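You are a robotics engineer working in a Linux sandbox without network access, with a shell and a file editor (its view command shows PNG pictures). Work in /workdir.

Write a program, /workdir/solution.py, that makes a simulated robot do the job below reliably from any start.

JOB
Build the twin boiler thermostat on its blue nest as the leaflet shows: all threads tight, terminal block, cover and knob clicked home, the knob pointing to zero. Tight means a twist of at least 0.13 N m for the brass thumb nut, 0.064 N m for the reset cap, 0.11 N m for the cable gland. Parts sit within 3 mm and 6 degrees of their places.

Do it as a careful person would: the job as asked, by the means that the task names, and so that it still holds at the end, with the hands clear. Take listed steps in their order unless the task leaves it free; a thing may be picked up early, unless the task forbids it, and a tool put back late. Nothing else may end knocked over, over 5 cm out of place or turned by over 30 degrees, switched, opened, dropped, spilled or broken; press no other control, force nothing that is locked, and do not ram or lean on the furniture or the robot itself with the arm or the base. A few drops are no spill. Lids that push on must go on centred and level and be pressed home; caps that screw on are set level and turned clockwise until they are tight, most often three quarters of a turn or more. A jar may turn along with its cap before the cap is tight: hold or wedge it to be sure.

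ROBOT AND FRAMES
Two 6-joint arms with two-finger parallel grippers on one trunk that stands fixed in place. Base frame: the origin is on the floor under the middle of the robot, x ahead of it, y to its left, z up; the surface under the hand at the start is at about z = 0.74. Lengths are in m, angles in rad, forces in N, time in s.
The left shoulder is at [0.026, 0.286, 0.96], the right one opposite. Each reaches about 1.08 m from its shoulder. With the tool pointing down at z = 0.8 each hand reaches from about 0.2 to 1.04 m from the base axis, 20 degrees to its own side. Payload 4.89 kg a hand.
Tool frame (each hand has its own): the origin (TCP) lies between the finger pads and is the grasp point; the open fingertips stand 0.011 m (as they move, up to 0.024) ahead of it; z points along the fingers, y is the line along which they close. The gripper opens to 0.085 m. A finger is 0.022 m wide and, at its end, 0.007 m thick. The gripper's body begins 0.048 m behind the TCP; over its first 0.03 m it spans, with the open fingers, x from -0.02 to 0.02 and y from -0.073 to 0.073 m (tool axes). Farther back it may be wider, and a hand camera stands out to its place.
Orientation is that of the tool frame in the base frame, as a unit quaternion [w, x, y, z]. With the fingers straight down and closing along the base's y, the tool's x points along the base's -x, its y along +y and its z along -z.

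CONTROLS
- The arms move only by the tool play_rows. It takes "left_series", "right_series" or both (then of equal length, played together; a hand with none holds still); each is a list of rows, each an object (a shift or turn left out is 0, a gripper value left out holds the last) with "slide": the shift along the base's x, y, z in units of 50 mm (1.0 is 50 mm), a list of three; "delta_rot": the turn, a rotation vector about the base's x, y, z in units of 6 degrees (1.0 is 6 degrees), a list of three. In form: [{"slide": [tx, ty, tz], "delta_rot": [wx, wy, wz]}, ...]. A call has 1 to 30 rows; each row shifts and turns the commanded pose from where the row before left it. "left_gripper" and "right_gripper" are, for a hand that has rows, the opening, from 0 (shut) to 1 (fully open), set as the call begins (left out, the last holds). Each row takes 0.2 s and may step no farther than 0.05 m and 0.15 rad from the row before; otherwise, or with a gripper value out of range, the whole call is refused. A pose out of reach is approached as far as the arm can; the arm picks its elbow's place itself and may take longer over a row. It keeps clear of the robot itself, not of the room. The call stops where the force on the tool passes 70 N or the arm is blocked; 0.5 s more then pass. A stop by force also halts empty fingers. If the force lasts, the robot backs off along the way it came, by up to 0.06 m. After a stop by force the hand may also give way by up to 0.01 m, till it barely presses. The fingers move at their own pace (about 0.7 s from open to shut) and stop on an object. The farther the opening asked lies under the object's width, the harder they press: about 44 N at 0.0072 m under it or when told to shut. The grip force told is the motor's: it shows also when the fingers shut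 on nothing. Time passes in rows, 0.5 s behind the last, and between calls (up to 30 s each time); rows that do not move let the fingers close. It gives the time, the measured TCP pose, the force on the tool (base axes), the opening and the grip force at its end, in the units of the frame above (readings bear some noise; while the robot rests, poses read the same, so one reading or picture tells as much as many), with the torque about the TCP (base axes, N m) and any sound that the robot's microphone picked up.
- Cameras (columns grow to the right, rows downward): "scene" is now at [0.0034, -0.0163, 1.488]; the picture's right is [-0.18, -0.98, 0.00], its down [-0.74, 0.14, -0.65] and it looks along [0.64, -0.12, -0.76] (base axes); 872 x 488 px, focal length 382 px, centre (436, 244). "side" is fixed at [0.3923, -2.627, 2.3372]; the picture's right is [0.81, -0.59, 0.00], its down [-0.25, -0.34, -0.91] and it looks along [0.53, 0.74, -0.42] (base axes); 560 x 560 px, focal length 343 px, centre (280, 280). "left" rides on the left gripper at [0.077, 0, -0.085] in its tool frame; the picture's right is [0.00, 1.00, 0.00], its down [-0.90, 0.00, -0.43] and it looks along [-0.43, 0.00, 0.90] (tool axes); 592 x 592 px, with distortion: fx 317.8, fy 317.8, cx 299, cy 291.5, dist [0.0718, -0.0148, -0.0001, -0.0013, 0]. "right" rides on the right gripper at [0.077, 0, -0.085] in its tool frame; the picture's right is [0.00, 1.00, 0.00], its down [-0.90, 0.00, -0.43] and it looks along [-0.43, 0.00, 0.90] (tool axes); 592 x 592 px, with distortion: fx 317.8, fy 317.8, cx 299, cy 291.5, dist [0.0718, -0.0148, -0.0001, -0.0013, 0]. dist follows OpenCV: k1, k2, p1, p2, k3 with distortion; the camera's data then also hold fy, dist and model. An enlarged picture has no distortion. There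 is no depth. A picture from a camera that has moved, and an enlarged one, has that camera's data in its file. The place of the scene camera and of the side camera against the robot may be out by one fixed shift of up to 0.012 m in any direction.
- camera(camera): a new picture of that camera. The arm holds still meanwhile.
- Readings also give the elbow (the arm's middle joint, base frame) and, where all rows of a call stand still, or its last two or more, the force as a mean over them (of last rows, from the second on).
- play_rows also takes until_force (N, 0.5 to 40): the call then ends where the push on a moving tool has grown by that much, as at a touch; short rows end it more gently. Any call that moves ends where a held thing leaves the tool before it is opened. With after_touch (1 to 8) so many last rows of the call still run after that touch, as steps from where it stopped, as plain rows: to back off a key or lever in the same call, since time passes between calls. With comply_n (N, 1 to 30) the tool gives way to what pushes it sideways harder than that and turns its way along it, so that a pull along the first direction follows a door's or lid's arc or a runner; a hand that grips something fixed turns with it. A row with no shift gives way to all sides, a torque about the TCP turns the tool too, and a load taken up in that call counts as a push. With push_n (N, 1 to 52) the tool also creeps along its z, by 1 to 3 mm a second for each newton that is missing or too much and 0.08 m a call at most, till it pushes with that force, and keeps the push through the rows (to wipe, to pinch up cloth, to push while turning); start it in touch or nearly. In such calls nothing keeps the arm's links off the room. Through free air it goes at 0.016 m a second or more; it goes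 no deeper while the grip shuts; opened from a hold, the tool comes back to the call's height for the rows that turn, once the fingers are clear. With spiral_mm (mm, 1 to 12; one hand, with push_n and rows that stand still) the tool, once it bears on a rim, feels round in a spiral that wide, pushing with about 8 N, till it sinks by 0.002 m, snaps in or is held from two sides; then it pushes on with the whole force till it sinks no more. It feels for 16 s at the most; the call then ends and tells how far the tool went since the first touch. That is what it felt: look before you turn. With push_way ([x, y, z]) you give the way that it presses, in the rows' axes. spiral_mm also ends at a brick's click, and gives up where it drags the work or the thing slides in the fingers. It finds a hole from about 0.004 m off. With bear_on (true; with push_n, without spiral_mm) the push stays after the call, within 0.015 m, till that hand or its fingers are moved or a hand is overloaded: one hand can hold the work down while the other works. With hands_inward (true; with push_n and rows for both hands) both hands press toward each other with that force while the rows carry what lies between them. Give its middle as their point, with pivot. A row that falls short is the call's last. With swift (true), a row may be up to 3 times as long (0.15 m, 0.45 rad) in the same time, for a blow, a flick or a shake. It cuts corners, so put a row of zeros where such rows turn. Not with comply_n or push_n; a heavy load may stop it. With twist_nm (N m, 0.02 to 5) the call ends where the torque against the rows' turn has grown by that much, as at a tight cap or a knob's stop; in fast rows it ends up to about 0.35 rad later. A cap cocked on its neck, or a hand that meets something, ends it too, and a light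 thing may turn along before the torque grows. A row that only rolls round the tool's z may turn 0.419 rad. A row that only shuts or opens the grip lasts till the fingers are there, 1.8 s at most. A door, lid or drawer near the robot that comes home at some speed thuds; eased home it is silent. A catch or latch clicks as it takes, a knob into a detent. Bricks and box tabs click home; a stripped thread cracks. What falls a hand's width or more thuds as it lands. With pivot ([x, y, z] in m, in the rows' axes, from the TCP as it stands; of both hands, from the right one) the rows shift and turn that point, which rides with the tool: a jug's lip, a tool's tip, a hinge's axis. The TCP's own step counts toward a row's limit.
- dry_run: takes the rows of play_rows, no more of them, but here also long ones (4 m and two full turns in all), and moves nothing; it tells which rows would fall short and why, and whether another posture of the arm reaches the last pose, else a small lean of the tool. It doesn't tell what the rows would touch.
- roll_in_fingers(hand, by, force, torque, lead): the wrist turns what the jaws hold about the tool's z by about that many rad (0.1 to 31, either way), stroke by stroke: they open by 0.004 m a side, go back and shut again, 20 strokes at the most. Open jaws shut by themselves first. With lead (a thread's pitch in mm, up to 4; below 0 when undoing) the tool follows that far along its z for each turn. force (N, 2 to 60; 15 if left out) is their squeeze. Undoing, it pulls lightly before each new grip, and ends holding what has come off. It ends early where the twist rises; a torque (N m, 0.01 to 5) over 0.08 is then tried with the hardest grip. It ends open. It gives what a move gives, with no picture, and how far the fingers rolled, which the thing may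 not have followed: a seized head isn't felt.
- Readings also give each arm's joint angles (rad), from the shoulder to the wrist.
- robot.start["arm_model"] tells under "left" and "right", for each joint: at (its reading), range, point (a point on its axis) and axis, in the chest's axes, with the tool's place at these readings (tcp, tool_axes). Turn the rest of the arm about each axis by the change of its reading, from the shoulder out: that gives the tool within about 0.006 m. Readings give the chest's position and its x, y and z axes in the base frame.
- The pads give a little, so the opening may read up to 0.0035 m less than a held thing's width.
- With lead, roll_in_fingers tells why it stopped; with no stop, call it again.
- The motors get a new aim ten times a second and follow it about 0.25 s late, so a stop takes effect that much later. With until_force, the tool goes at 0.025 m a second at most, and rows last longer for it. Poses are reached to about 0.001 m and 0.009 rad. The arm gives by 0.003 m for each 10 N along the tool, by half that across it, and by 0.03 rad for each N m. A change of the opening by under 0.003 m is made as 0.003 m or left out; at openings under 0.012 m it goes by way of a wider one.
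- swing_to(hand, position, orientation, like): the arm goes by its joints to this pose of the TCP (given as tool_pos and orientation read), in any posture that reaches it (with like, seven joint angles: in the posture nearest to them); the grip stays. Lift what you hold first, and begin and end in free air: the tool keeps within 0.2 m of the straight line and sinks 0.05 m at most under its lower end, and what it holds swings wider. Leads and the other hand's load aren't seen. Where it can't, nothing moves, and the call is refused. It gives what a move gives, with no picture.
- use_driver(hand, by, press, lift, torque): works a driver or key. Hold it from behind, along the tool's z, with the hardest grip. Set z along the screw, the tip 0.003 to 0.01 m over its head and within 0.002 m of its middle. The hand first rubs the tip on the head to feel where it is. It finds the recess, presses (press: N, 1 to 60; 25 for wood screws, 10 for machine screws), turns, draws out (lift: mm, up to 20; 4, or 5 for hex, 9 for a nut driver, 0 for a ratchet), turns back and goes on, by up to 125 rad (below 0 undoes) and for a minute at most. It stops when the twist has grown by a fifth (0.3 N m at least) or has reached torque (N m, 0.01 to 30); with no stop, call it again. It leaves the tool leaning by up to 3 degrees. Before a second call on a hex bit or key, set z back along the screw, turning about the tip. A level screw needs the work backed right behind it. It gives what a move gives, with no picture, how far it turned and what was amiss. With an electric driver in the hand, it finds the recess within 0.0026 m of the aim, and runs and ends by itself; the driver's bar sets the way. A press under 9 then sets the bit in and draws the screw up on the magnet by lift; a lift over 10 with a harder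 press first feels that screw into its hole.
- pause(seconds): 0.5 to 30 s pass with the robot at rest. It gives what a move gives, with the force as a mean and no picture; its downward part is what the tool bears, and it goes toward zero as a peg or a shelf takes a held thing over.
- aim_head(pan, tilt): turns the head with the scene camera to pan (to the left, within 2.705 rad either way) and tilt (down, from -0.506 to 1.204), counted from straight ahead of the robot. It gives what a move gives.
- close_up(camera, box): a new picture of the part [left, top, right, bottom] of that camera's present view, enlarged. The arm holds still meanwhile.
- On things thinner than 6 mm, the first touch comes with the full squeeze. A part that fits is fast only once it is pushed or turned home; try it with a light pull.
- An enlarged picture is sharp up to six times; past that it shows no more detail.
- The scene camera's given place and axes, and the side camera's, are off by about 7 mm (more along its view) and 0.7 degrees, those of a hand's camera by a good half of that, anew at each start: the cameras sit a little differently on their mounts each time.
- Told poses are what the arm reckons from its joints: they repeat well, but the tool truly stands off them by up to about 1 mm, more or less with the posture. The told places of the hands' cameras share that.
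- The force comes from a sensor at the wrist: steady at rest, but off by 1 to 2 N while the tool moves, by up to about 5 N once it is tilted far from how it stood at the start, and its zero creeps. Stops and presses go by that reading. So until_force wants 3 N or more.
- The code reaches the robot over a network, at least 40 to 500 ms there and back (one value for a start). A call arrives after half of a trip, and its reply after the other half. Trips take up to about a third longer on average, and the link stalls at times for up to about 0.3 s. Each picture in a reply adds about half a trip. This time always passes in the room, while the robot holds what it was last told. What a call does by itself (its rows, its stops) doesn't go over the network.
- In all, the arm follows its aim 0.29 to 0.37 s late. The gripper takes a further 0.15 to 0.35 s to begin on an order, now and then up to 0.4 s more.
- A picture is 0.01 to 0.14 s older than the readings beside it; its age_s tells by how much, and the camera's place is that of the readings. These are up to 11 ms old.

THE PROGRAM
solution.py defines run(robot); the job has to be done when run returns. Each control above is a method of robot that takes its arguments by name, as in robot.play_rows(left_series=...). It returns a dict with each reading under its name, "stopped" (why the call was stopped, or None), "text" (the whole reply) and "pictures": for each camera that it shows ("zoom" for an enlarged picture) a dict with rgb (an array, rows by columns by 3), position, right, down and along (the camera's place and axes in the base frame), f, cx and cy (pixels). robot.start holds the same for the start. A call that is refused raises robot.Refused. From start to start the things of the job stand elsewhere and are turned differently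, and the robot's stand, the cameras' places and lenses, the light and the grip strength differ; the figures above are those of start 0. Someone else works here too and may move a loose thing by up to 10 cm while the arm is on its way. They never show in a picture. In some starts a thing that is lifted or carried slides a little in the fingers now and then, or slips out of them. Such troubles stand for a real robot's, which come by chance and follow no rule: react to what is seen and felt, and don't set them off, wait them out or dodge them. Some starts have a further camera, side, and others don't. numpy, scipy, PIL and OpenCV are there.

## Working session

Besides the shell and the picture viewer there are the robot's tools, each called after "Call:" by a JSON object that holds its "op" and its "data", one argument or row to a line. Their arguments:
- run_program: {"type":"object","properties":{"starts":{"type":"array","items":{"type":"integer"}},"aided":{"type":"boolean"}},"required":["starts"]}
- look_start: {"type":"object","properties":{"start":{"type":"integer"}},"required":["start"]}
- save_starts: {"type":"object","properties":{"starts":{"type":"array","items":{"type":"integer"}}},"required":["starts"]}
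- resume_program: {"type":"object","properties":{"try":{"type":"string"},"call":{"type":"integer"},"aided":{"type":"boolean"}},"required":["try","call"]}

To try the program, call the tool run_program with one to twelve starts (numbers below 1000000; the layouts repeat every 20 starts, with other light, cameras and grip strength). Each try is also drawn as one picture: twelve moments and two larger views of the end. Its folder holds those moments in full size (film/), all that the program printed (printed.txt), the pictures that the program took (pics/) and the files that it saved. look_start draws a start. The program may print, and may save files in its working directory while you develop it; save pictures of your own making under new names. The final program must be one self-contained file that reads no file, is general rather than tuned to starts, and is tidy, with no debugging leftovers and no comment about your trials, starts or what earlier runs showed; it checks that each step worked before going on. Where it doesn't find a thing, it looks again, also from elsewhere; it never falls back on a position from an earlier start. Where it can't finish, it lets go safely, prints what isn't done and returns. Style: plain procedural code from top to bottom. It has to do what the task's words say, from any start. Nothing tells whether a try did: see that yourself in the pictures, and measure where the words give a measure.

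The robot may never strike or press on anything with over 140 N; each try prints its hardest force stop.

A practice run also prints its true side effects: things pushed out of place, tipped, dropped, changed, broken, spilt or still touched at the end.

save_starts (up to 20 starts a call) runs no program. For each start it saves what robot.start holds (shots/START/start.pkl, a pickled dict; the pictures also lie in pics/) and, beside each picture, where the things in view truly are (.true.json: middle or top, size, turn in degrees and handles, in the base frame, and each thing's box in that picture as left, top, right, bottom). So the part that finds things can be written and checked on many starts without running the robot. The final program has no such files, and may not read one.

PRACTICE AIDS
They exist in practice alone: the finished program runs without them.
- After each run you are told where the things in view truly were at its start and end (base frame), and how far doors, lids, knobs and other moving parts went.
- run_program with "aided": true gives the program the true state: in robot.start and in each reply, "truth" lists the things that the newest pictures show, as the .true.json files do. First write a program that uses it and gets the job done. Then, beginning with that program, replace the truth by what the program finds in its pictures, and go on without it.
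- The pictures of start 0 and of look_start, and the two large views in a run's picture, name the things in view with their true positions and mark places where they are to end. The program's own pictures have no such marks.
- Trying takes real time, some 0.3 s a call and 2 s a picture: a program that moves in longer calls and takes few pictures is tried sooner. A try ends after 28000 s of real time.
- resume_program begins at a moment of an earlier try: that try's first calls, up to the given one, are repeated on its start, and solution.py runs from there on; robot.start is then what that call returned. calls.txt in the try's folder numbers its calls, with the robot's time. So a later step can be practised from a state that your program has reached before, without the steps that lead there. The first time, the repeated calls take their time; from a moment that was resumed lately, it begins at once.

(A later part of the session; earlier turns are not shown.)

```bash
cd /workdir; cat src/50_find.py src/55_bench.py
```

```text
# ---------------------------------------------------------------- searching pictures for a model

DIRECTIONS = 8
COLOURS = ('blue', 'red', 'green', 'brass', 'copper', 'cream', 'white', 'grey', 'steel', 'dark', 'bench', 'paper')
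PALE = ('cream', 'white', 'grey', 'steel', 'dark', 'paper')
CREAM = {camera: np.array([225.0, 215.0, 187.0]) for camera in MOUNT_ERROR}


def edge_maps(view, slack):
    """For each direction of edge, how clearly (in per cent) one runs within slack pixels; shrunk by half the slack."""
    if view.whole is not None:
        lines = cv2.dilate(view.lines, np.ones((slack + 3, slack + 3)))[::slack // 2, ::slack // 2]
        return edge_maps(view.whole, slack) >> lines.astype(np.int8)
    if ('edges', slack) not in view.cache:
        tensor, size, maps = gradients(view, 0.8 if slack <= 2 else 1.5), 2 * slack - 1, []
        for a in 2 * np.pi * np.arange(DIRECTIONS) / DIRECTIONS:
            power = np.maximum(tensor @ np.float32([1.8 * np.cos(a), 1.8 * np.sin(a), -0.8]), 0)
            clear = cv2.dilate(power / (power + 15 ** 2), np.ones((size, size)))[::slack // 2, ::slack // 2]
            maps.append(cv2.blur(clear, (3, 3)) - 0.5 * cv2.blur(clear, (15, 15)))
        view.cache['edges', slack] = np.array(100 * np.array(maps), np.int8)
    return view.cache['edges', slack]


def ramp(x, zero, one):
    return np.clip((x - zero) / (one - zero), 0, 1)


def colour_maps(view):
    """For each of COLOURS, how much (in per cent) each pixel looks like it; at half size."""
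    if 'colours' not in view.cache:
        cream = CREAM[view.camera]
        soft = np.log(cv2.blur(view.rgb, (3, 3))[::2, ::2] / cream.astype(np.float32) + 0.037)
        a, b, light = soft[..., 0] - soft[..., 1], soft[..., 2] - soft[..., 1], soft.mean(axis=2)
        blue = ramp(b - a, 0.35, 0.6)
        neutral = ramp(b, -0.02, 0.05) * ramp(a, 0.15, 0.05) * (1 - blue)
        maps = {'blue': blue,
                'red': ramp(a, 0.3, 0.55) * ramp(b + 0.45 * a, -0.08, 0.06),
                'green': ramp(a + b, -0.6, -0.9) * ramp(a, -0.3, -0.5),
                'brass': ramp(b, -0.22, -0.4) * ramp(a, -0.2, -0.05) * ramp(a + 0.35 * b, 0.12, 0.02),
                'copper': ramp(a, 0.12, 0.28) * ramp(b + 0.45 * a, 0, -0.1) * ramp(a + 0.35 * b, 0, 0.1),
                'cream': ramp(light, -0.8, -0.45) * ramp(np.abs(a) + np.abs(b), 0.24, 0.14),
                'white': ramp(light, -0.7, -0.35) * ramp(np.abs(a) + np.abs(b - 0.06), 0.24, 0.14),
                'grey': neutral * ramp(light, -1.7, -1.2),
                'steel': neutral,
                'dark': ramp(light, -1.0, -1.4) * ramp(b, -0.1, -0.02) * (1 - blue),
                'bench': ramp(a + b, -0.04, -0.14) * ramp(light, -0.3, -0.6),
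                'paper': ramp(a + b, -0.14, -0.04) * ramp(light, -1.3, -0.8)}
        view.cache['colours'] = np.array([100 * maps[colour] for colour in COLOURS], np.int8)
    return view.cache['colours']


def spread_directions(count):
    height, around = 1 - (2 * np.arange(count) + 1) / count, np.pi * (3 - np.sqrt(5)) * np.arange(count)
    return np.column_stack([np.sqrt(1 - height ** 2) * np.cos(around), np.sqrt(1 - height ** 2) * np.sin(around), height])


SIGHTS = spread_directions(200)


def template(model, sight):
    """What shows from one of the standard directions: edge samples with tangents, then surface samples with colours."""
    if sight not in model.templates:
        eye = model.middle + SIGHTS[sight] * (0.3 + model.radius)
        edges = facing_edges(model, eye)
        edges = edges[~hidden(model, model.points[edges], eye)]
        lengths = np.cumsum(model.weights[edges] * np.linalg.norm(np.cross(model.tangents[edges], SIGHTS[sight]), axis=1))
        edges = edges[np.searchsorted(lengths, (np.arange(120) + 0.5) / 120 * lengths[-1])]
        skin = np.flatnonzero(model.normals @ SIGHTS[sight] > 0.25)
        skin = skin[::len(skin) // 300 + 1]
        skin = skin[~hidden(model, model.skin[skin], eye)]
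        skin = skin[np.linspace(0, len(skin) - 1, 60).astype(int)]
        paints = np.argmax(model.colours[skin, None] == COLOURS, axis=1)
        model.templates[sight] = np.block([[model.points[edges].T, model.skin[skin].T],
                                           [model.tangents[edges].T, np.tile(paints, (3, 1))]]).astype(np.float32)
    return model.templates[sight]


def summed(maps, layers, u, v, offsets):
    """Means over each row of samples with the samples moved by each offset, and the share of them that lies in the maps."""
    rows, columns = maps.shape[1:]
    valid = (u > 1) & (u < columns - 2) & (v > 1) & (v < rows - 2)
    places = np.where(valid, (layers * rows + (v + 0.5).astype(int)) * columns + (u + 0.5).astype(int), -maps.size)
    maps.flat[0] = 0
    sums = [maps.take(places + offset, mode='clip').sum(axis=1, dtype=np.int32) for offset in np.round(offsets).astype(int) @ [1, columns]]
    return np.column_stack(sums) / (100 * u.shape[1]), valid.mean(axis=1, keepdims=True)


def scan(model, poses, views, shifts, slack, stride):
    """How well the model's edges and colours agree with the pictures, for each of the poses under each small shift."""
    sums, counts, n = np.zeros((2, len(poses), len(shifts))), np.zeros((2, len(poses), 1)), 120 // stride
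    for view in views:
        local = (inverse(eye_pose(view)) @ poses).astype(np.float32)
        middles = local[:, :3, :3] @ model.middle + local[:, :3, 3]
        near = np.flatnonzero(inside(view, pixels(view, middles), -0.5 * model.radius * view.f / 0.4) & (middles[:, 2] > 0.05))
        if not len(near):
            continue
        rots, middle = local[near, :3, :3], middles[near].mean(axis=0)
        sights, which = np.unique(np.argmin((middles[near, None] @ rots)[:, 0] @ SIGHTS.T, axis=1), return_inverse=True)
        samples = np.array([template(model, sight)[:, ::stride] for sight in sights])[which]
        points, tangents = rots @ samples[:, :3] + local[near, :3, 3:], rots @ samples[:, 3:, :n]
        x, y = points[:, 0] / points[:, 2], points[:, 1] / points[:, 2]
        across = np.arctan2(x[:, :n] * tangents[:, 2] - tangents[:, 0], tangents[:, 1] - y[:, :n] * tangents[:, 2])
        u, v = x * float(view.f) + float(view.centre[0]), y * float(view.f) + float(view.centre[1])
        offsets = pixels(view, middle + shifts @ eye_pose(view)[:3, :3]) - pixels(view, middle)
        shrink = 2 ** int(np.clip(np.round(np.log2(slack * view.f / middle[2])), 1, 5) - 1)
        bins = np.round(across / np.pi * DIRECTIONS).astype(int) % DIRECTIONS
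        results = (summed(edge_maps(view, 2 * shrink), bins, u[:, :n] / shrink, v[:, :n] / shrink, offsets / shrink),
                   summed(colour_maps(view), samples[:, 3, n:].astype(int), u[:, n:] / 2, v[:, n:] / 2, offsets / 2))
        for i, (means, shares) in enumerate(results):
            sums[i, near] += means
            counts[i, near] += shares
    return np.sum(sums / (counts + 0.3) * [[[1.0]], [[0.6]]], axis=0)


def square_of_shifts(radius, step, heights=(0.0,)):
    steps = np.arange(-round(radius / step), round(radius / step) + 1) * step
    return np.array([(x, y, z) for x in steps for y in steps for z in heights])


def ranked(model, poses, views, slack, shifts=np.zeros((1, 3)), stride=1):
    """Each pose under its best shift, those that agree best with the pictures first."""
    poses = np.array(poses)
    scores = scan(model, poses, views, shifts, slack, stride)
    poses[:, :3, 3] += shifts[scores.argmax(axis=1)]
    return poses[np.argsort(-scores.max(axis=1))]


def best_shift(model, poses, views, radius, step):
    return ranked(model, poses, views, 0.7 * step, square_of_shifts(radius, step))[0]


def share_in_view(view, model, pose):
    local = apply(inverse(eye_pose(view)) @ pose, model.cloud[::len(model.cloud) // 40 + 1])
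    return np.mean(inside(view, pixels(view, local)))


def sampled_skin(view, model, pose, others):
    """Pixel places and colours of some of the model's surface samples that this picture shows."""
    local = inverse(eye_pose(view)) @ pose
    skin = np.flatnonzero(dot(model.normals, unit(inverse(local)[:3, 3] - model.skin)) > 0.3)
    skin = skin[::len(skin) // 400 + 1]
    skin = skin[unblocked(view, model, pose, model.skin[skin], others)]
    return pixels(view, apply(local, model.skin[skin])), model.colours[skin]


def colour_score(model, pose, views, others):
    """How far the pictures show the model's colours where they should be; small patches count for more than their size."""
    sums, counts = np.zeros(len(COLOURS)), np.zeros(len(COLOURS))
    for view in views:
        uv, colours = sampled_skin(view, model, pose, others)
        layers, (columns, rows) = np.argmax(colours[:, None] == COLOURS, axis=1), np.round(uv / 2).astype(int).T
        np.add.at(sums, layers, colour_maps(view)[layers, rows, columns] / 100)
        np.add.at(counts, layers, 1)
    return np.sum(sums / np.sqrt(counts + 1e-9)) / (np.sqrt(counts).sum() + 1)


def unexplained(view, known):
    """The picture with the colours and edges that the known things account for toned down."""
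    colours = colour_maps(view)
    taken, lines = np.zeros(colours.shape, np.uint8), np.zeros(view.rgb.shape[:2], np.uint8)
    for model, pose in known + view.blockers:
        local = inverse(eye_pose(view)) @ pose
        middle = apply(local, model.middle)
        if not inside(view, pixels(view, middle), -2 * view.f * model.radius / max(middle[2], 0.05)):
            continue
        for corners, paint in zip(model.slabs, model.paints):
            hull = cv2.convexHull(np.round(pixels(view, apply(local, corners)) / 2).astype(np.int32))
            cv2.fillConvexPoly(taken[COLOURS.index(paint)], hull, 1)
        uv = pixels(view, apply(local, model.points[facing_edges(model, inverse(local)[:3, 3])]))
        columns, rows = np.round(uv[inside(view, uv)]).astype(int).T
        lines[rows, columns] = 1
    pale, grow = [COLOURS.index(colour) for colour in PALE], 2 * int(view.f / 900 + 1) + 1
    taken[pale] = taken[pale].max(axis=0)
    taken = np.array([cv2.dilate(mask, np.ones((grow, grow))) for mask in taken])
    return SimpleNamespace(**{**vars(view), 'whole': view, 'lines': lines, 'taken': taken,
                              'cache': {'colours': colours >> taken.astype(np.int8)}})


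def colour_spots(views, colour, size, heights, low, high):
    """Places over a part of the bench where the pictures agree on this colour."""
    pitch, layer = max(3 * MM, size / 4), COLOURS.index(colour)
    columns, rows = ((high - low) / pitch).astype(int) + 1
    votes = np.zeros((len(heights), rows, columns, 2), np.float32)
    for view in views:
        shown = cv2.dilate(colour_maps(view)[layer] * (1 - view.taken[layer]) / np.float32(100), np.ones((3, 3)))
        layers = np.dstack([shown, np.maximum(1 - 0.8 * view.taken.max(axis=0), shown)]).astype(np.float32)
        lens = np.array([[view.f, 0, view.centre[0]], [0, view.f, view.centre[1]], [0, 0, 2]])
        for vote, height in zip(votes, heights):
            plane = (inverse(eye_pose(view)) @ cell.nest @ frame(pos=(*low, height)))[:3, [0, 1, 3]] * [pitch, pitch, 1]
            vote += cv2.warpPerspective(layers, lens @ plane, (columns, rows), flags=cv2.INTER_LINEAR | cv2.WARP_INVERSE_MAP)
    agreed = votes[..., 0] / (votes[..., 1] + 0.1 + 0.05 * min(len(views), 10))
    agreed = np.array([cv2.GaussianBlur(level, (0, 0), size / pitch / 3) for level in agreed])
    levels, j, i = np.nonzero(agreed > max(0.2, 0.4 * agreed.max()))
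    places, strength = np.column_stack([low[0] + i * pitch, low[1] + j * pitch, heights[levels]]), agreed[levels, j, i]
    spots = []
    while len(places) and len(spots) < np.clip(0.25 / size, 6, 24):
        spots.append(places[strength.argmax()])
        distance = np.linalg.norm(places - spots[-1], axis=1)
        keep = distance > max(6 * MM, size * 0.6)
        places, strength = places[keep], (strength * np.where(distance < 20 * MM + size, 0.88, 1))[keep]
    return apply(cell.nest, np.reshape(spots, (-1, 3)))


def orientations(kind, anyhow):
    """Ways in which a part of this kind is likely to lie; with anyhow, all ways."""
    model, tilts = kind.model, np.radians(np.arange(0, 181, 3))
    gap = np.clip(model.radius / 7, 3.5 * MM, 12 * MM) * (1.5 if anyhow else 1)
    ups = np.column_stack([np.sin(tilts), 0 * tilts, np.cos(tilts)]) if kind.round else spread_directions(2000)
    leans = np.arccos(np.clip((ups @ kind.rests.T).max(axis=1), -1, 1))
    ups = np.concatenate([kind.rests, ups[np.argsort(leans)][:np.sum(anyhow | (leans < kind.lean))]])
    rots, chosen = np.array([aligning(up, UP) for up in ups]), []
    while len(rots):
        chosen.append(rots[0])
        moves = (rots - rots[0]) @ (model.corners - model.middle)[::len(model.corners) // 60 + 1].T
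        rots = rots[np.linalg.norm(moves, axis=1).max(axis=1) > gap]
    spins = np.array([turn(UP * yaw) for yaw in np.linspace(0, 2 * np.pi, round(2 * np.pi * model.radius / gap), endpoint=False)])
    return np.concatenate([spins[:1 if kind.round and abs(rot[2, 2]) > 0.999 else None] @ rot for rot in chosen])


def apart(kind, a, b):
    """The farthest that a corner of the part's box lies from itself between two poses; a round part's roll aside."""
    corners = np.array([kind.model.low, kind.model.high, kind.model.middle + [0, 0, kind.model.radius / 2]])
    corners = corners * [0, 0, 1] if kind.round else corners
    return np.linalg.norm(apply(a, corners) - apply(b, corners), axis=1).max()


def overlap(model, pose, things):
    """How deep the model reaches into the bench or any of these things."""
    points = apply(pose, model.cloud[::len(model.cloud) // 300 + 1])
    depths = [-clearance(other, apply(inverse(place), points), MM).min() for other, place in things]
    return max([cell.table - points[:, 2].min(), *depths])


def candidates(kind, views, low, high, known, anyhow):
    """Poses in which a part of this kind may lie on a part of the bench, the likeliest first."""
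    model, (colour, size, marks) = kind.model, kind.mark
    rots = orientations(kind, anyhow)
    rots, marks = np.repeat(rots, len(marks), axis=0), np.tile(marks, (len(rots), 1))
    drops = dot(rots[:, 2], marks) - np.min(rots[:, 2] @ model.corners.T, axis=1)
    rise, step = 0.085 if anyhow else 0.016, np.clip(size / 5, 2.5 * MM, 5 * MM)
    if colour:
        heights = np.arange(max(drops.min() - size / 4, 2 * MM), drops.max() + rise, max(4 * MM, size / 2))
        spots = colour_spots(views, colour, size, heights, low, high)
        shifts = square_of_shifts(max(size / 3, step), step, (-step, 0, step))
    else:
        x, y = np.meshgrid(np.arange(low[0], high[0], 9 * MM), np.arange(low[1], high[1], 9 * MM))
        spots = apply(cell.nest, np.column_stack([x.ravel(), y.ravel(), 0 * x.ravel() + drops[0]]))
        rots, drops, shifts = rots[:1], drops[:1], square_of_shifts(3 * MM, 3 * MM, (0, 3 * MM))
    for other, place in known:
        spots = spots[clearance(other, apply(inverse(place), spots), MM) > -MM]
    air = spots[:, None, 2] - cell.table - drops
    i, j = np.nonzero((air > -6 * MM - size / 2) & (air < rise))
    poses = np.tile(np.eye(4), (len(i), 1, 1))
    poses[:, :3, :3], poses[:, :3, 3] = rots[j], spots[i] - dot(rots[j], marks[j, None]) - np.minimum(air[i, j, None], 0) * UP
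    if len(poses) * len(shifts) > 25000:
        poses = ranked(model, poses, views, 2.2 * step, stride=3)[:25000 // len(shifts)]
    return ranked(model, poses, views, step, shifts) if len(poses) else []


def views_of(model, pose, views, count=7):
    """The pictures that show most of a thing."""
    shares = np.array([share_in_view(view, model, pose) for view in views])
    return [views[i] for i in np.argsort(-shares, kind='stable')[:count] if shares[i] > 0.25]


def judged(kind, pose, views, known, reach):
    """The pose fitted to the pictures, and how well they bear it out; zero if they don't."""
    near = views_of(kind.model, pose, views)
    pose, edges = fit_pose(kind.model, pose, near, reach, [0.005] * 3 + [0.15] * 3, known)
    colours = colour_score(kind.model, pose, near, known)
    print('     ', kind.name, round(edges, 2), round(colours, 2), round(overlap(kind.model, pose, known) * 1000, 1)) if DEBUG else 0
    likely = edges > 0.15 and colours > 0.2 and overlap(kind.model, pose, known) < 4 * MM
    return SimpleNamespace(pose=pose, edges=edges, colours=colours, score=(edges + 0.5 * colours) * likely)


def polished(kind, fit, views, known):
    """The best of a fit, of its close neighbours and of the same turned end for end."""
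    model, step = kind.model, np.clip(kind.model.radius / 15, MM, 3 * MM)
    pivot, fits = frame(pos=model.middle), [fit]
    wobbles = [np.zeros(3), *(sign * 2.5 * step / model.radius * axis for axis in np.eye(3) for sign in (-1, 1))]
    for flip in kind.flips:
        poses = [fit.pose @ pivot @ frame(turn(flip) @ turn(wobble)) @ inverse(pivot) for wobble in wobbles]
        shifts = square_of_shifts(3 * step, step, step * np.arange(-2, 3))
        fits.append(judged(kind, ranked(model, poses, views_of(model, fit.pose, views), step, shifts)[0], views, known, 2 * step))
    return max(fits, key=lambda other: other.score)


def search(kind, views, low, high, known, anyhow=False):
    """The fit of a part of this kind that lies on a part of the bench and isn't among the known things, or None."""
    tried, fits = [], []
    for pose in candidates(kind, [unexplained(view, known) for view in views], low, high, known, anyhow)[:1000]:
        if all(apart(kind, pose, other) > 0.6 * kind.model.radius for other in tried):
            tried.append(pose)
            fits.append(judged(kind, pose, views, known, np.clip(kind.model.radius / 6, 3 * MM, 8 * MM)))
            if len(fits) >= (4 if any(fit.score and fit.edges > 0.4 for fit in fits) else 10):
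                break
    best = max(fits, key=lambda fit: fit.score, default=None)
    if best and best.score:
        best = polished(kind, best, views, known)
        return best if best.edges > 0.33 else None
    return None


# ---------------------------------------------------------------- the bench and the cameras' true places


def find_nest(view):
    """The nest's pose from a picture of the whole bench, or None."""
    x, y = np.meshgrid(np.arange(0.2, 1.2, 0.004), np.arange(-0.9, 0.9, 0.004))
    places = np.stack([x, y, np.full_like(x, cell.table + 0.02)], axis=-1)
    uv = pixels(view, apply(inverse(eye_pose(view)), places))
    blue = lookup(colour_maps(view)[COLOURS.index('blue')] / np.float32(100), uv / 2) * inside(view, uv)
    density = cv2.GaussianBlur(blue, (0, 0), 8) - cv2.GaussianBlur(blue, (0, 0), 24)
    for _ in range(3):
        seed = places.reshape(-1, 3)[density.argmax()] - 0.02 * UP
        density[np.linalg.norm(places - seed, axis=-1) < 0.15] = -1
        poses = [frame(turn(UP * yaw), seed) for yaw in np.radians(np.arange(-170, -10, 4))]
        pose = best_shift(NEST, poses, [view], 0.05, 0.005)
        pose, score = fit_pose(NEST, pose, [view], 8 * MM, [0.01, 0.01, 0.0001, 0.001, 0.001, 0.05])
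        if score > 0.35:
            return pose
    return None


def set_nest(pose):
    cell.nest = pose
    cell.fixtures = {name: (model, pose @ place) for name, (model, place) in FIXTURES.items()}


def calibrate(hand, views, extra=()):
    """Find where the hand's camera sits on its mount, from its pictures of the fixtures. Gives the nest's pose."""
    spread = np.array([0.006] * 3 + [0.008] * 3 + [0.02, 0.02, 0.0005, 0.0005, 0.0005, 0.03])

    def locate(x, match):
        return inverse(match.view.told @ twist(x[:6])) @ cell.nest @ twist(x[6:]) @ match.place

    def matched(view, model, place, pose, reach):
        match = match_edges(view, model, pose, reach)
        if match:
            match.place = place
        return match

    matches, x = [], np.zeros(12)
    for view in views:
        if share_in_view(view, NEST, cell.nest) > 0.6:
            pose = best_shift(NEST, [cell.nest], [view], 0.03, 0.003)
            pose, score = fit_pose(NEST, pose, [view], 5 * MM, [0.01] * 3 + [0.02] * 3)
            if score > 0.3:
                matches.append(matched(view, NEST, at(), pose, 0.7 * MM))
    for width in (20, 8, 3, 1.5):
        x = solve(matches, locate, x, spread, width * MM)
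    for reach in (4, 2, 1, 0.7):
        MOUNT_ERROR[hand], nest = twist(x[:6]), cell.nest @ twist(x[6:])
        matches = [matched(view, model, place, nest @ place, reach * MM) for view in views for model, place in FIXTURES.values()
                   if share_in_view(view, model, nest @ place) > 0.3]
        matches = [match for match in matches if match]
        x = solve(matches, locate, x, spread, reach * MM / 2.2)
    MOUNT_ERROR[hand] = twist(x[:6])
    return cell.nest @ twist(x[6:]), edge_score(matches, lambda match: locate(x, match))


def balance(hand, views):
    """Note how the holders' cream looks to this camera."""
    samples = []
    for view in views:
        for model, pose in cell.fixtures.values():
            uv, colours = sampled_skin(view, model, pose, [])
            columns, rows = np.round(uv[colours == 'cream']).astype(int).T
            samples.append(view.rgb[rows, columns].astype(float))
        view.cache.pop('colours', None)
    samples = np.concatenate(samples)
    clear = samples[(samples.max(axis=1) < 250) & (samples.min(axis=1) > 90)]
    if len(clear) > 50:
        CREAM[hand] = np.median(clear / clear[:, 1:2], axis=0) * np.median(samples[:, 1])


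def find_leaflet(views):
    """The pose of the leaflet's stand."""
    pose = cell.nest @ at(0, 245)
    for x, y, yaw in ((20, 8, 2.5), (4, 2, 0.5)):
        poses = [pose @ at(i * x, j * y, 0, np.radians(k * yaw)) for i in range(-10, 11) for j in range(-8, 9) for k in range(-8, 9)]
        pose = ranked(LEAFLET_FOOT, poses, views, y * MM, stride=2)[0]
    return ranked(LEAFLET, [pose @ at(x) for x in range(-48, 49, 3)], views, 5 * MM)[0]
```

```bash
cd /workdir; cat src/60_plan.py src/70_handle.py
```

```text
# ---------------------------------------------------------------- choosing grasps and places to put things down

FIELD_LOW, FIELD_STEP, FIELD_SIZE = np.array([-76.0, 0.0, -170.0]), np.array([1.0, 0.5, 1.0]), np.array([194, 184, 208])
ROOMY = 10.0


def padded_boxes(gap, closed):
    """The gripper's boxes, with a safety margin around all but the fingers."""
    boxes = gripper_boxes(gap, closed)
    boxes[2:] += [-2, 2, -2, 2, -2, 2]
    return boxes


@lru_cache(maxsize=4)
def gripper_field(gap, closed):
    """Distances, in tenths of a millimetre, from all that the gripper sweeps as it comes in along its z and closes."""
    grid = [low + step * np.arange(size) for low, step, size in zip(FIELD_LOW, FIELD_STEP, FIELD_SIZE)]
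    field = np.full(FIELD_SIZE, 10 * ROOMY, np.int8)
    for x0, x1, y0, y1, _, z1 in padded_boxes(gap, closed):
        x, y, z = (np.clip(10 * np.maximum(low - values, values - high), -50, 10 * ROOMY).astype(np.int8)
                   for values, low, high in zip(grid, (x0, y0, -1000), (x1, y1, z1)))
        np.minimum(field, np.maximum(np.maximum(x[:, None, None], y[:, None]), z), out=field)
    return field


def room_for_gripper(tools, gap, closed, points):
    """For each tool pose, how far (mm) the gripper stays from these points on its way in."""
    field, room = gripper_field(gap, closed), np.full(len(tools), ROOMY)
    if not len(points):
        return room
    scale, points = (1 / (MM * FIELD_STEP)), np.column_stack([points, np.ones(len(points))]).T.astype(np.float32)
    for first in range(0, len(tools), 100):
        local = (np.linalg.inv(tools[first:first + 100])[:, :3] * scale[:, None]).astype(np.float32) @ points
        np.abs(local[:, 1], out=local[:, 1])
        x, y, z = (np.clip(local[:, i] + np.float32(0.5 - FIELD_LOW[i] / FIELD_STEP[i]), 0, FIELD_SIZE[i] - 1).astype(np.int32)
                   for i in range(3))
        room[first:first + 100] = field.take((x * FIELD_SIZE[1] + y) * FIELD_SIZE[2] + z).min(axis=1) / 10
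    return room


def room_over_table(tools, gap, closed):
    """For each tool pose, how far (mm) the gripper stays above the bench."""
    boxes, up = padded_boxes(gap, closed), tools[:, 2, None, :3]
    lowest = np.minimum(up[..., 0] * boxes[:, 0], up[..., 0] * boxes[:, 1]) - np.abs(up[..., 1]) * boxes[:, 3] + up[..., 2] * boxes[:, 5]
    return (tools[:, 2, 3] - cell.table) / MM + lowest.min(axis=1)


def points_near(things, place, reach):
    """Surface points of these things within reach of a place, thinned out with the distance."""
    points = np.concatenate([np.zeros((0, 3))] + [apply(pose, model.cloud) for model, pose in things])
    distance = np.linalg.norm(points - place, axis=1)
    points, size = points[distance < reach], np.where(distance < 0.06, 1.5 * MM, 5 * MM)[distance < reach]
    points, size = points[np.argsort(-points[:, 2])], size[np.argsort(-points[:, 2])]
    cells = (points / size[:, None] + 2000).astype(np.int64) @ [1, 2 ** 14, 2 ** 28]
    return points[np.unique(cells, return_index=True)[1]]


def pinch_grasps(kind, spot):
    """Tool poses that take a part by one of its pinches, in the part's frame: (pose, cost, whether from straight above)."""
    found = []
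    for tilt, roll, aim in product(np.radians(np.arange(-180, 180, 15)), (0,) if kind.round else (0, np.pi), spot.aims):
        rot = turn([0, tilt, 0]) @ DOWN @ turn([0, 0, roll])
        middle = np.array([aim, 0, spot.patch[:, 2].mean()])
        local = (spot.patch - middle) @ rot
        square = abs(np.sin(2 * tilt)) < 0.01
        depths = (3.5, 4.5, 5.5, 6.5, 8, 10, 13, 17, 22, 28) if square else (4.5, 6.5, 9, 13, 18, 26)
        for side in (0,) if square or spot.width > 50 else (0, -6, 6):
            under = local[np.abs(local[:, 0] - side) < 10.1]
            for depth in (12, 20) if spot.width > 50 else depths:
                tip = under[:, 2].min() + depth
                pressed = under[under[:, 2] < tip - 0.4]
                if tip < under[:, 2].max() + 8:
                    pose = spot.place @ frame(rot, (middle + rot @ [side, 0, tip - fingertip(spot.width)]) * MM)
                    lever = np.linalg.norm(apply(spot.place, (middle + rot @ pressed.mean(axis=0)) * MM)[:2]) / MM
                    hold = 8 / min(depth, 20) + 5 / np.clip(np.linalg.norm(np.ptp(pressed, axis=0)), 1, 20)
                    found.append((pose, hold + lever / 25 + abs(side) / 15, pose[2, 2] < -0.999))
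    return found


def grasps_of(kind):
    """All grasps of a kind of part in which the gripper touches it with the pads alone."""
    if kind.grasps is None:
        rows = []
        for spot in kind.pinches:
            grasps = pinch_grasps(kind, spot)
            room = room_for_gripper(np.array([g[0] for g in grasps]), spot.width + 6, spot.width + 3, kind.model.cloud)
            rows += [(*grasp, spot.width) for grasp, free in zip(grasps, room) if free >= 0.9]
        kind.grasps = SimpleNamespace(**dict(zip(('poses', 'costs', 'from_above', 'widths'), map(np.array, zip(*rows)))))
    return kind.grasps


def levelled(kind, pose):
    """The same pose, with a round part rolled so that its y lies level, or along the nest's if it stands upright."""
    if not kind.round:
        return pose
    axis = pose[:3, 2]
    y = unit(np.cross(UP, axis)) if abs(axis[2]) < 0.99 else unit(np.cross(axis, cell.nest[:3, 0]))
    return frame(np.column_stack([np.cross(y, axis), y, axis]), pose[:3, 3])


def stop_at(pose, base=None, seat=False):
    """A place for a part; base names the fixture that it is to go into or onto there."""
    return SimpleNamespace(pose=pose, base=base, seat=seat, tools=None, costs=None)


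def base_things(name):
    """A fixture and the parts that are built onto it."""
    built = [(part.kind.model, part.pose) for part in cell.parts if part.seated and name == 'nest']
    return [cell.fixtures[name], *built] if name else []


def rate_stop(kind, stop, things, maps):
    """Note at a stop, for each hand, grasp and turn of the part, the tool's pose and what it costs to be there."""
    grasps = grasps_of(kind)
    stop.tools = (levelled(kind, stop.pose) @ kind.turns)[None] @ grasps.poses[:, None]
    stop.costs = np.full((2, *stop.tools.shape[:2]), np.inf)
    points = points_near(things, apply(stop.pose, kind.model.middle), 0.19 + kind.model.radius)
    for width in np.unique(grasps.widths):
        wanted = (grasps.widths == width) & (grasps.from_above | (not stop.seat))
        i, j = np.nonzero(wanted[:, None] & (stop.tools[..., 2, 2] < -0.45))
        room = room_over_table(stop.tools[i, j], width + 6, width + 3)
        i, j, room = i[room > 1], j[room > 1], room[room > 1]
        tools, costs = stop.tools[i, j], []
        for hand in SIDE:
            joints, able, balls = posture(hand, tools)
            able &= posture(hand, tools + frame(np.zeros((3, 3)), 0.1 * UP) - frame(np.zeros((3, 3))))[1]
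            able &= np.all(balls[..., 2] > maps[1][grid_index(balls)] + ARM_RADIUS + 0.01, axis=1)
            strain = 0.06 * joints[:, 5] ** 2 + 0.3 / np.maximum(joints[:, 2], 0.1) + 2 * np.maximum(joints[:, 2] - 2.3, 0)
            costs.append(np.where(able, strain + 3 * (1 + tools[:, 2, 2]), np.inf))
        tried = np.isfinite(costs).any(axis=0)
        room[tried] = np.minimum(room[tried], room_for_gripper(tools[tried], width + 6, width + 3, points))
        stop.costs[:, i, j] = np.array(costs) + np.where(room >= 1, 1.5 / np.clip(room, 1, 7), np.inf)


def part_passes(model, pose, way, things, margin):
    """Whether a part can go from this pose along way, for 0.12 m, without coming nearer to these things than margin."""
    points = points_near(things, apply(pose, model.middle) + 0.06 * way, model.radius + 0.07)
    moved = np.concatenate([points - way * k for k in np.arange(0.003, 0.12, 0.006)])
    return not len(points) or clearance(model, apply(inverse(pose), moved), margin + MM).min() > margin


def way_out(kind, stop, tool_pose, width, others, leaving):
    """A direction in which the gripper can take the part away from a stop (or, turned about, bring it there), or None."""
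    back, points = -tool_pose[:3, 2], points_near(others, tool_pose[:3, 3], 0.25)
    flat = unit(back * [1, 1, 0])
    around = [thing for thing in others if not any(thing[1] is pose for _, pose in base_things(stop.base))]
    for way in [UP] + ([back, unit(flat + 0.3 * UP)] if leaving and back[2] < 0.98 else []):
        swept = np.array([shifted(tool_pose, way * k) for k in np.arange(0.004, 0.12, 0.006)])
        if room_for_gripper(swept, width + 6, width + 3, points).min() > 0.5 \
                and part_passes(kind.model, stop.pose, way, around, -1.2 * MM if leaving else 1.5 * MM):
            return way
    return None


def free_spots(things, count=7):
    """Places on the bench that lie far from everything, in the order of their room."""
    x, y = np.meshgrid(np.arange(-0.46, 0.461, 0.01), np.arange(-0.13, 0.221, 0.01))
    places = apply(cell.nest, np.column_stack([x.ravel(), y.ravel(), 0 * x.ravel()]))
    heights = skylines(things, 0)[0]
    room = cv2.distanceTransform(np.uint8(heights < cell.table + MM), cv2.DIST_L2, 5)[grid_index(places)] * GRID
    room, spots = np.minimum(room, y.ravel() - BENCH_FRONT) - 0.05 * np.abs(x.ravel()), []
    for _ in range(count):
        spots.append(places[room.argmax()])
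        room[np.linalg.norm(places - spots[-1], axis=1) < 0.13] = -1
    return spots


def resting_stops(kind, things, away_from=None):
    """The kind's empty holders, and poses on free spots of the bench."""
    stops = [stop_at(cell.fixtures[name][1] @ place, name) for name, place in kind.holders]
    stops = [stop for stop in stops if overlap(kind.model, stop.pose, [t for t in things if t is not cell.fixtures[stop.base]]) < 0.5 * MM]
    for spot, up in product(free_spots(things), kind.stands):
        for yaw in [0] if kind.round and up[2] == 1 else np.arange(0, 2 * np.pi, np.pi / 4):
            rot = cell.nest[:3, :3] @ turn(UP * yaw) @ aligning(unit(up), UP)
            pose = frame(rot, spot - (rot @ kind.model.middle) * [1, 1, 0] - (kind.model.corners @ rot[2]).min() * UP)
            points = points_near(things, spot, kind.model.radius + 0.03)
            if not len(points) or clearance(kind.model, apply(inverse(pose), points), 0.012).min() > 0.01:
                stops.append(stop_at(pose))
    return [stop for stop in stops if away_from is None or np.linalg.norm((stop.pose[:3, 3] - away_from)[:2]) > 0.13]


def cheapest_chain(kind, stops, goals):
    """The cheapest chain of moves from the first stop to one of the goals: [(from, to, hand, grasp)], and its cost."""
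    best = np.array([stop.costs.min(axis=2) for stop in stops], np.float32).reshape(len(stops), -1)
    costs = np.tile(grasps_of(kind).costs, 2).astype(np.float32) + 4
    totals, chains, open_ones = np.where(np.arange(len(stops)) == 0, 0, np.inf), {0: []}, np.ones(len(stops), bool)
    while np.isfinite(totals[open_ones]).any():
        here = np.where(open_ones, totals, np.inf).argmin()
        if any(stops[here] is goal for goal in goals):
            return chains[here], totals[here]
        open_ones[here] = False
        moves = best + (best[here] + costs)
        for there in np.flatnonzero(totals[here] + moves.min(axis=1) < totals):
            totals[there] = totals[here] + moves[there].min()
            chains[there] = chains[here] + [(stops[here], stops[there], *divmod(moves[there].argmin(), len(costs) // 2))]
    return None, np.inf


def checked_move(kind, chain, things):
    """The first move of a chain if every move's ways in and out are free; what is not free is struck off."""
    moves, grasps = [], grasps_of(kind)
    for source, target, hand, grasp in chain:
        ends = []
        for stop in (source, target):
            pose = stop.tools[grasp, stop.costs[hand, grasp].argmin()]
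            way = way_out(kind, stop, pose, grasps.widths[grasp], things, stop is chain[0][0])
            if way is None:
                alike = (stop.tools[..., :3, 2] @ pose[:3, 2] > 0.995) & (stop.tools[..., :3, 0] @ pose[:3, 0] > 0.96)
                stop.costs[:, alike] = np.inf
                return None
            ends.append((pose, way))
        (take, way), (leave, _) = ends
        moves.append(SimpleNamespace(hand=list(SIDE)[hand], width=grasps.widths[grasp], take=take, way=way, leave=leave,
                                     wanted=leave @ inverse(take) @ source.pose, target=target, moves=len(chain)))
    return moves[0]


def plan_move(part, goals, things):
    """The next move that takes a part toward one of the goals, by way of other stops where need be; or None."""
    kind, maps = part.kind, skylines(things, 0.005)
    stops = [stop_at(part.pose, part.base), *goals]
    for stop in stops:
        rate_stop(kind, stop, things, maps)
    if not np.isfinite(stops[0].costs).any():
        return None
    for direct in (True, False):
        if not direct:
            for stop in resting_stops(kind, things):
                rate_stop(kind, stop, things, maps)
                stops.append(stop)
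        for _ in range(60):
            chain, cost = cheapest_chain(kind, stops, goals)
            if chain is None or direct and cost > 16:
                break
            move = checked_move(kind, chain, things)
            if move:
                move.cost = cost
                return move
    return None


# ---------------------------------------------------------------- taking a part and putting it down


def part_picture(hand, kind, pose, margin=6 * MM):
    return picture_of(hand, apply(pose, kind.model.corners), margin)


def refit(kind, pose, views, reach, spread, others=()):
    """As fit_pose, but a round part keeps its roll."""
    new, score = fit_pose(kind.model, pose, views, reach, spread, others)
    return (frame(aligning(pose[:3, 2], new[:3, 2]) @ pose[:3, :3], new[:3, 3]) if kind.round else new), score


def settled(kind, pose):
    """The pose set exactly on one of the part's flat sides if it stands that way on the bench, and whether it does."""
    up = max(np.eye(3), key=lambda axis: abs(axis @ pose[2, :3]))
    up = pose[:3, :3] @ up * np.sign(up @ pose[2, :3])
    on_bench = apply(pose, kind.model.corners)[:, 2].min() < cell.table + 2 * MM
    if not on_bench or angle(up, UP) > min(0.1, 1.2 * MM / kind.model.radius) or kind.round and abs(pose[2, 2]) < 0.9:
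        return pose, False
    pivot = frame(pos=apply(pose, kind.model.middle))
    return pivot @ frame(aligning(up, UP)) @ inverse(pivot) @ pose, True


def relocate(part, views, reach):
    """Fit a part that lies where it was last seen to new pictures. Tells whether they bear it out."""
    pose, flat = settled(part.kind, part.pose)
    tilt = 0.002 if flat else 0.04
    others = obstacles(part)
    pose, score = refit(part.kind, pose, views, reach, [0.003, 0.003, 0.001, tilt, tilt, 0.08], others)
    there = score > 0.3 and colour_score(part.kind.model, pose, views, others) > 0.15
    if there:
        part.pose = pose
    return there


def riding(view):
    """A hand's picture as taken in the frame of its tool."""
    return SimpleNamespace(**{**vars(view), 'told': CAMERA_MOUNT, 'blockers': [(view.blockers[0][0], np.eye(4))]})


def look_in_hand(part, gripped_now=False):
    """Measure how the held part sits between the fingers. Tells whether it is there."""
    view = riding(part_picture(part.hand, part.kind, tool(part.hand) @ part.in_hand))
    if gripped_now:
        part.in_hand, part.clarity = refit(part.kind, part.in_hand, [view], 2.5 * MM, [0.0005, 0.002, 0.0002, 0.01, 0.01, 0.05])
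        part.first_look = refit(part.kind, part.in_hand, [view], 1.4 * MM, [0.003, 0.001, 0.003, 0.02, 0.1, 0.02])[0], part.in_hand
        return True
    loose, score = refit(part.kind, part.first_look[0], [view], 5 * MM, [0.003, 0.001, 0.003, 0.02, 0.1, 0.02])
    slide = loose @ inverse(part.first_look[0])
    if apart(part.kind, slide @ part.first_look[1], part.in_hand) > (4 if part.kind.name == 'sensor' else 1.5) * MM:
        part.in_hand = slide @ part.first_look[1]
    return score > 0.5 * part.clarity


def clear_pose(hand, pose, way, gap, least=0.03):
    """The nearest pose along way at which the hand is above everything, or None if the arm doesn't get there."""
    poses = np.array([shifted(pose, way * k) for k in np.arange(least, 0.3, 0.005)])
    lifts = lift_needed(hand, poses, hand_points(hand, gap), skylines(obstacles(), 0.02), 0.02, cell.table + LOWEST_FLIGHT)
    good = np.flatnonzero((lifts == 0) & posture(hand, poses)[1])
    return poses[good[0]] if len(good) else None


def feel_to(hand, goal, force=6.0, step=0.005):
    """Go straight to goal unless something is met. Tells whether nothing was."""
    return move(hand, goal, step, until_force=force)


def withdraw(hand, way, distance):
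    """Back a hand away, slowly at first."""
    start = tool(hand)
    steps = np.concatenate([[0.002, 0.005, 0.01, 0.018], np.arange(0.03, distance, 0.02), [distance]])
    return play(hand, [shifted(start, way * k) for k in steps[steps <= distance]])


def take(part, plan):
    """Look at a part, grip it as planned and lift it. Tells whether it is in the hand."""
    hand, gap, back = plan.hand, plan.width + 6, -plan.take[:3, 2]
    grip, planned = inverse(part.pose) @ plan.take, part.pose
    entry = clear_pose(hand, plan.take, back, gap, 0.06)
    if entry is None or not travel(hand, entry, gap):
        return False
    views = [part_picture(hand, part.kind, part.pose, 10 * MM)]
    if not relocate(part, views, 3 * MM):
        part.pose = None
        return False
    if apart(part.kind, planned, part.pose) > 3 * MM:
        return False
    rise = np.linalg.norm(entry[:3, 3] - plan.take[:3, 3])
    move(hand, shifted(part.pose @ grip, back * 0.05), 0.025)
    free = feel_to(hand, shifted(part.pose @ grip, back * 0.015))
    if free:
        views.append(part_picture(hand, part.kind, part.pose))
        free = relocate(part, views, 1.4 * MM) and feel_to(hand, part.pose @ grip, step=0.004)
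    if free:
        set_gap(hand, 0)
    if not free or not -4 < finger_gap(hand) - plan.width < 1.5:
        set_gap(hand, gap)
        withdraw(hand, back, rise)
        return False
    cell.held, part.hand, part.in_hand, part.width = part, hand, inverse(tool(hand)) @ part.pose, plan.width
    part.base, part.seated = None, False
    look_in_hand(part, gripped_now=True)
    return withdraw(hand, plan.way, 0.07 if plan.way[2] > 0.99 else 0.12)


def base_picture(hand, part, wanted):
    reach = min(part.kind.model.radius + 0.04, 0.1)
    foot = apply(wanted, part.kind.model.middle)
    return picture_of(hand, foot + reach * np.array(list(product((-1, 1), (-1, 1), (0,)))) @ cell.nest[:3, :3].T * 0.8, 0.01)


def lookout(part, wanted, things):
    """A pose above the place where the held part is wanted from which the camera sees past the part."""
    points = points_near(things, wanted[:3, 3], part.kind.model.radius + 0.03)[::20]
    for side in (0, 0.05, -0.05, 0.09, -0.09, 0.13, -0.13, 0):
        pose = clear_pose(part.hand, wanted @ inverse(part.in_hand) @ frame(pos=(0, side, 0)), UP, part.width)
        if pose is not None:
            back = inverse(pose @ part.in_hand)
            if not len(points) or hidden(part.kind.model, apply(back, points), apply(back @ pose, CAMERA_MOUNT[:3, 3])).mean() < 0.3:
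                break
    return pose


def hover_height(model, pose, things):
    """How far above this pose a part is still 5 mm from the things that it goes onto."""
    points = points_near(things, apply(pose, model.middle), model.radius + 0.1)
    for height in np.arange(0.1, 0.008, -0.001):
        if clearance(model, apply(inverse(shifted(pose, height * UP)), points), 6 * MM).min(initial=1) < 5 * MM:
            return height + MM
    return 0.008


def bring(part, plan):
    """Carry the held part to just above its place and line it up. Gives the part's pose there, or None."""
    hand, wanted, things = part.hand, plan.wanted, base_things(plan.target.base)
    pose = lookout(part, wanted, things)
    if pose is None or not travel(hand, pose) or not look_in_hand(part):
        return None
    views, height = [], hover_height(part.kind.model, wanted, things)
    for closer in (True, False):
        if things:
            views.append(base_picture(hand, part, wanted))
            motion, _ = fit_group(things, frame(pos=plan.wanted[:3, 3]), views, 2.5 * MM, [0.002, 0.002, 0.001, 0.001, 0.001, 0.01])
            wanted = motion @ plan.wanted
        goal = shifted(wanted @ inverse(part.in_hand), height * UP)
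        if closer:
            if not travel(hand, shifted(goal, 0.015 * UP)) or not feel_to(hand, goal) or not look_in_hand(part):
                return None
    move(hand, goal)
    return wanted


def lower(part, wanted, force):
    """Let the held part down until it bears on something. Gives its height over the place where it is wanted."""
    goal = wanted @ inverse(part.in_hand)
    feel_to(part.hand, shifted(goal, -0.007 * UP), force, 0.003)
    return tool(part.hand)[2, 3] - goal[2, 3]


def let_go(part):
    """Open the fingers and draw them away from the part."""
    hand = part.hand
    part.pose, cell.held = tool(hand) @ part.in_hand, None
    set_gap(hand, part.width + 6)
    withdraw(hand, -tool(hand)[:3, 2], 0.06)


def put(part, plan):
    """Set the held part down as planned and look whether it stayed there."""
    wanted = bring(part, plan)
    if wanted is None:
        return False
    short = lower(part, wanted, 8 if plan.target.base else 4)
    print('  short', round(short * 1000, 2))
    if plan.target.seat:
        fasten(part, wanted, short)
    let_go(part)
    there = relocate(part, [part_picture(part.hand, part.kind, part.pose, 10 * MM)], 3 * MM)
    print('  there', there, apart(part.kind, part.pose, wanted) * 1000)
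    part.base, part.seated = plan.target.base, plan.target.seat
    if plan.target.base:
        part.pose = plan.wanted
    return there


def fasten(part, wanted, short):
    hand = part.hand
    if part.kind.name in ('terminal', 'cover', 'knob'):
        play(hand, [tool(hand)] * 10, push_n=35)
        print('  pushed', (tool(hand) @ part.in_hand - wanted)[2, 3] * 1000)
    if part.kind.name in ('nut', 'gland', 'cap'):
        order('roll_in_fingers', hand=hand, by=25, force=20, torque={'nut': 0.18, 'gland': 0.15, 'cap': 0.09}[part.kind.name], lead=1.0)
        print('  rolled', (tool(hand) @ part.in_hand - wanted)[2, 3] * 1000)
```

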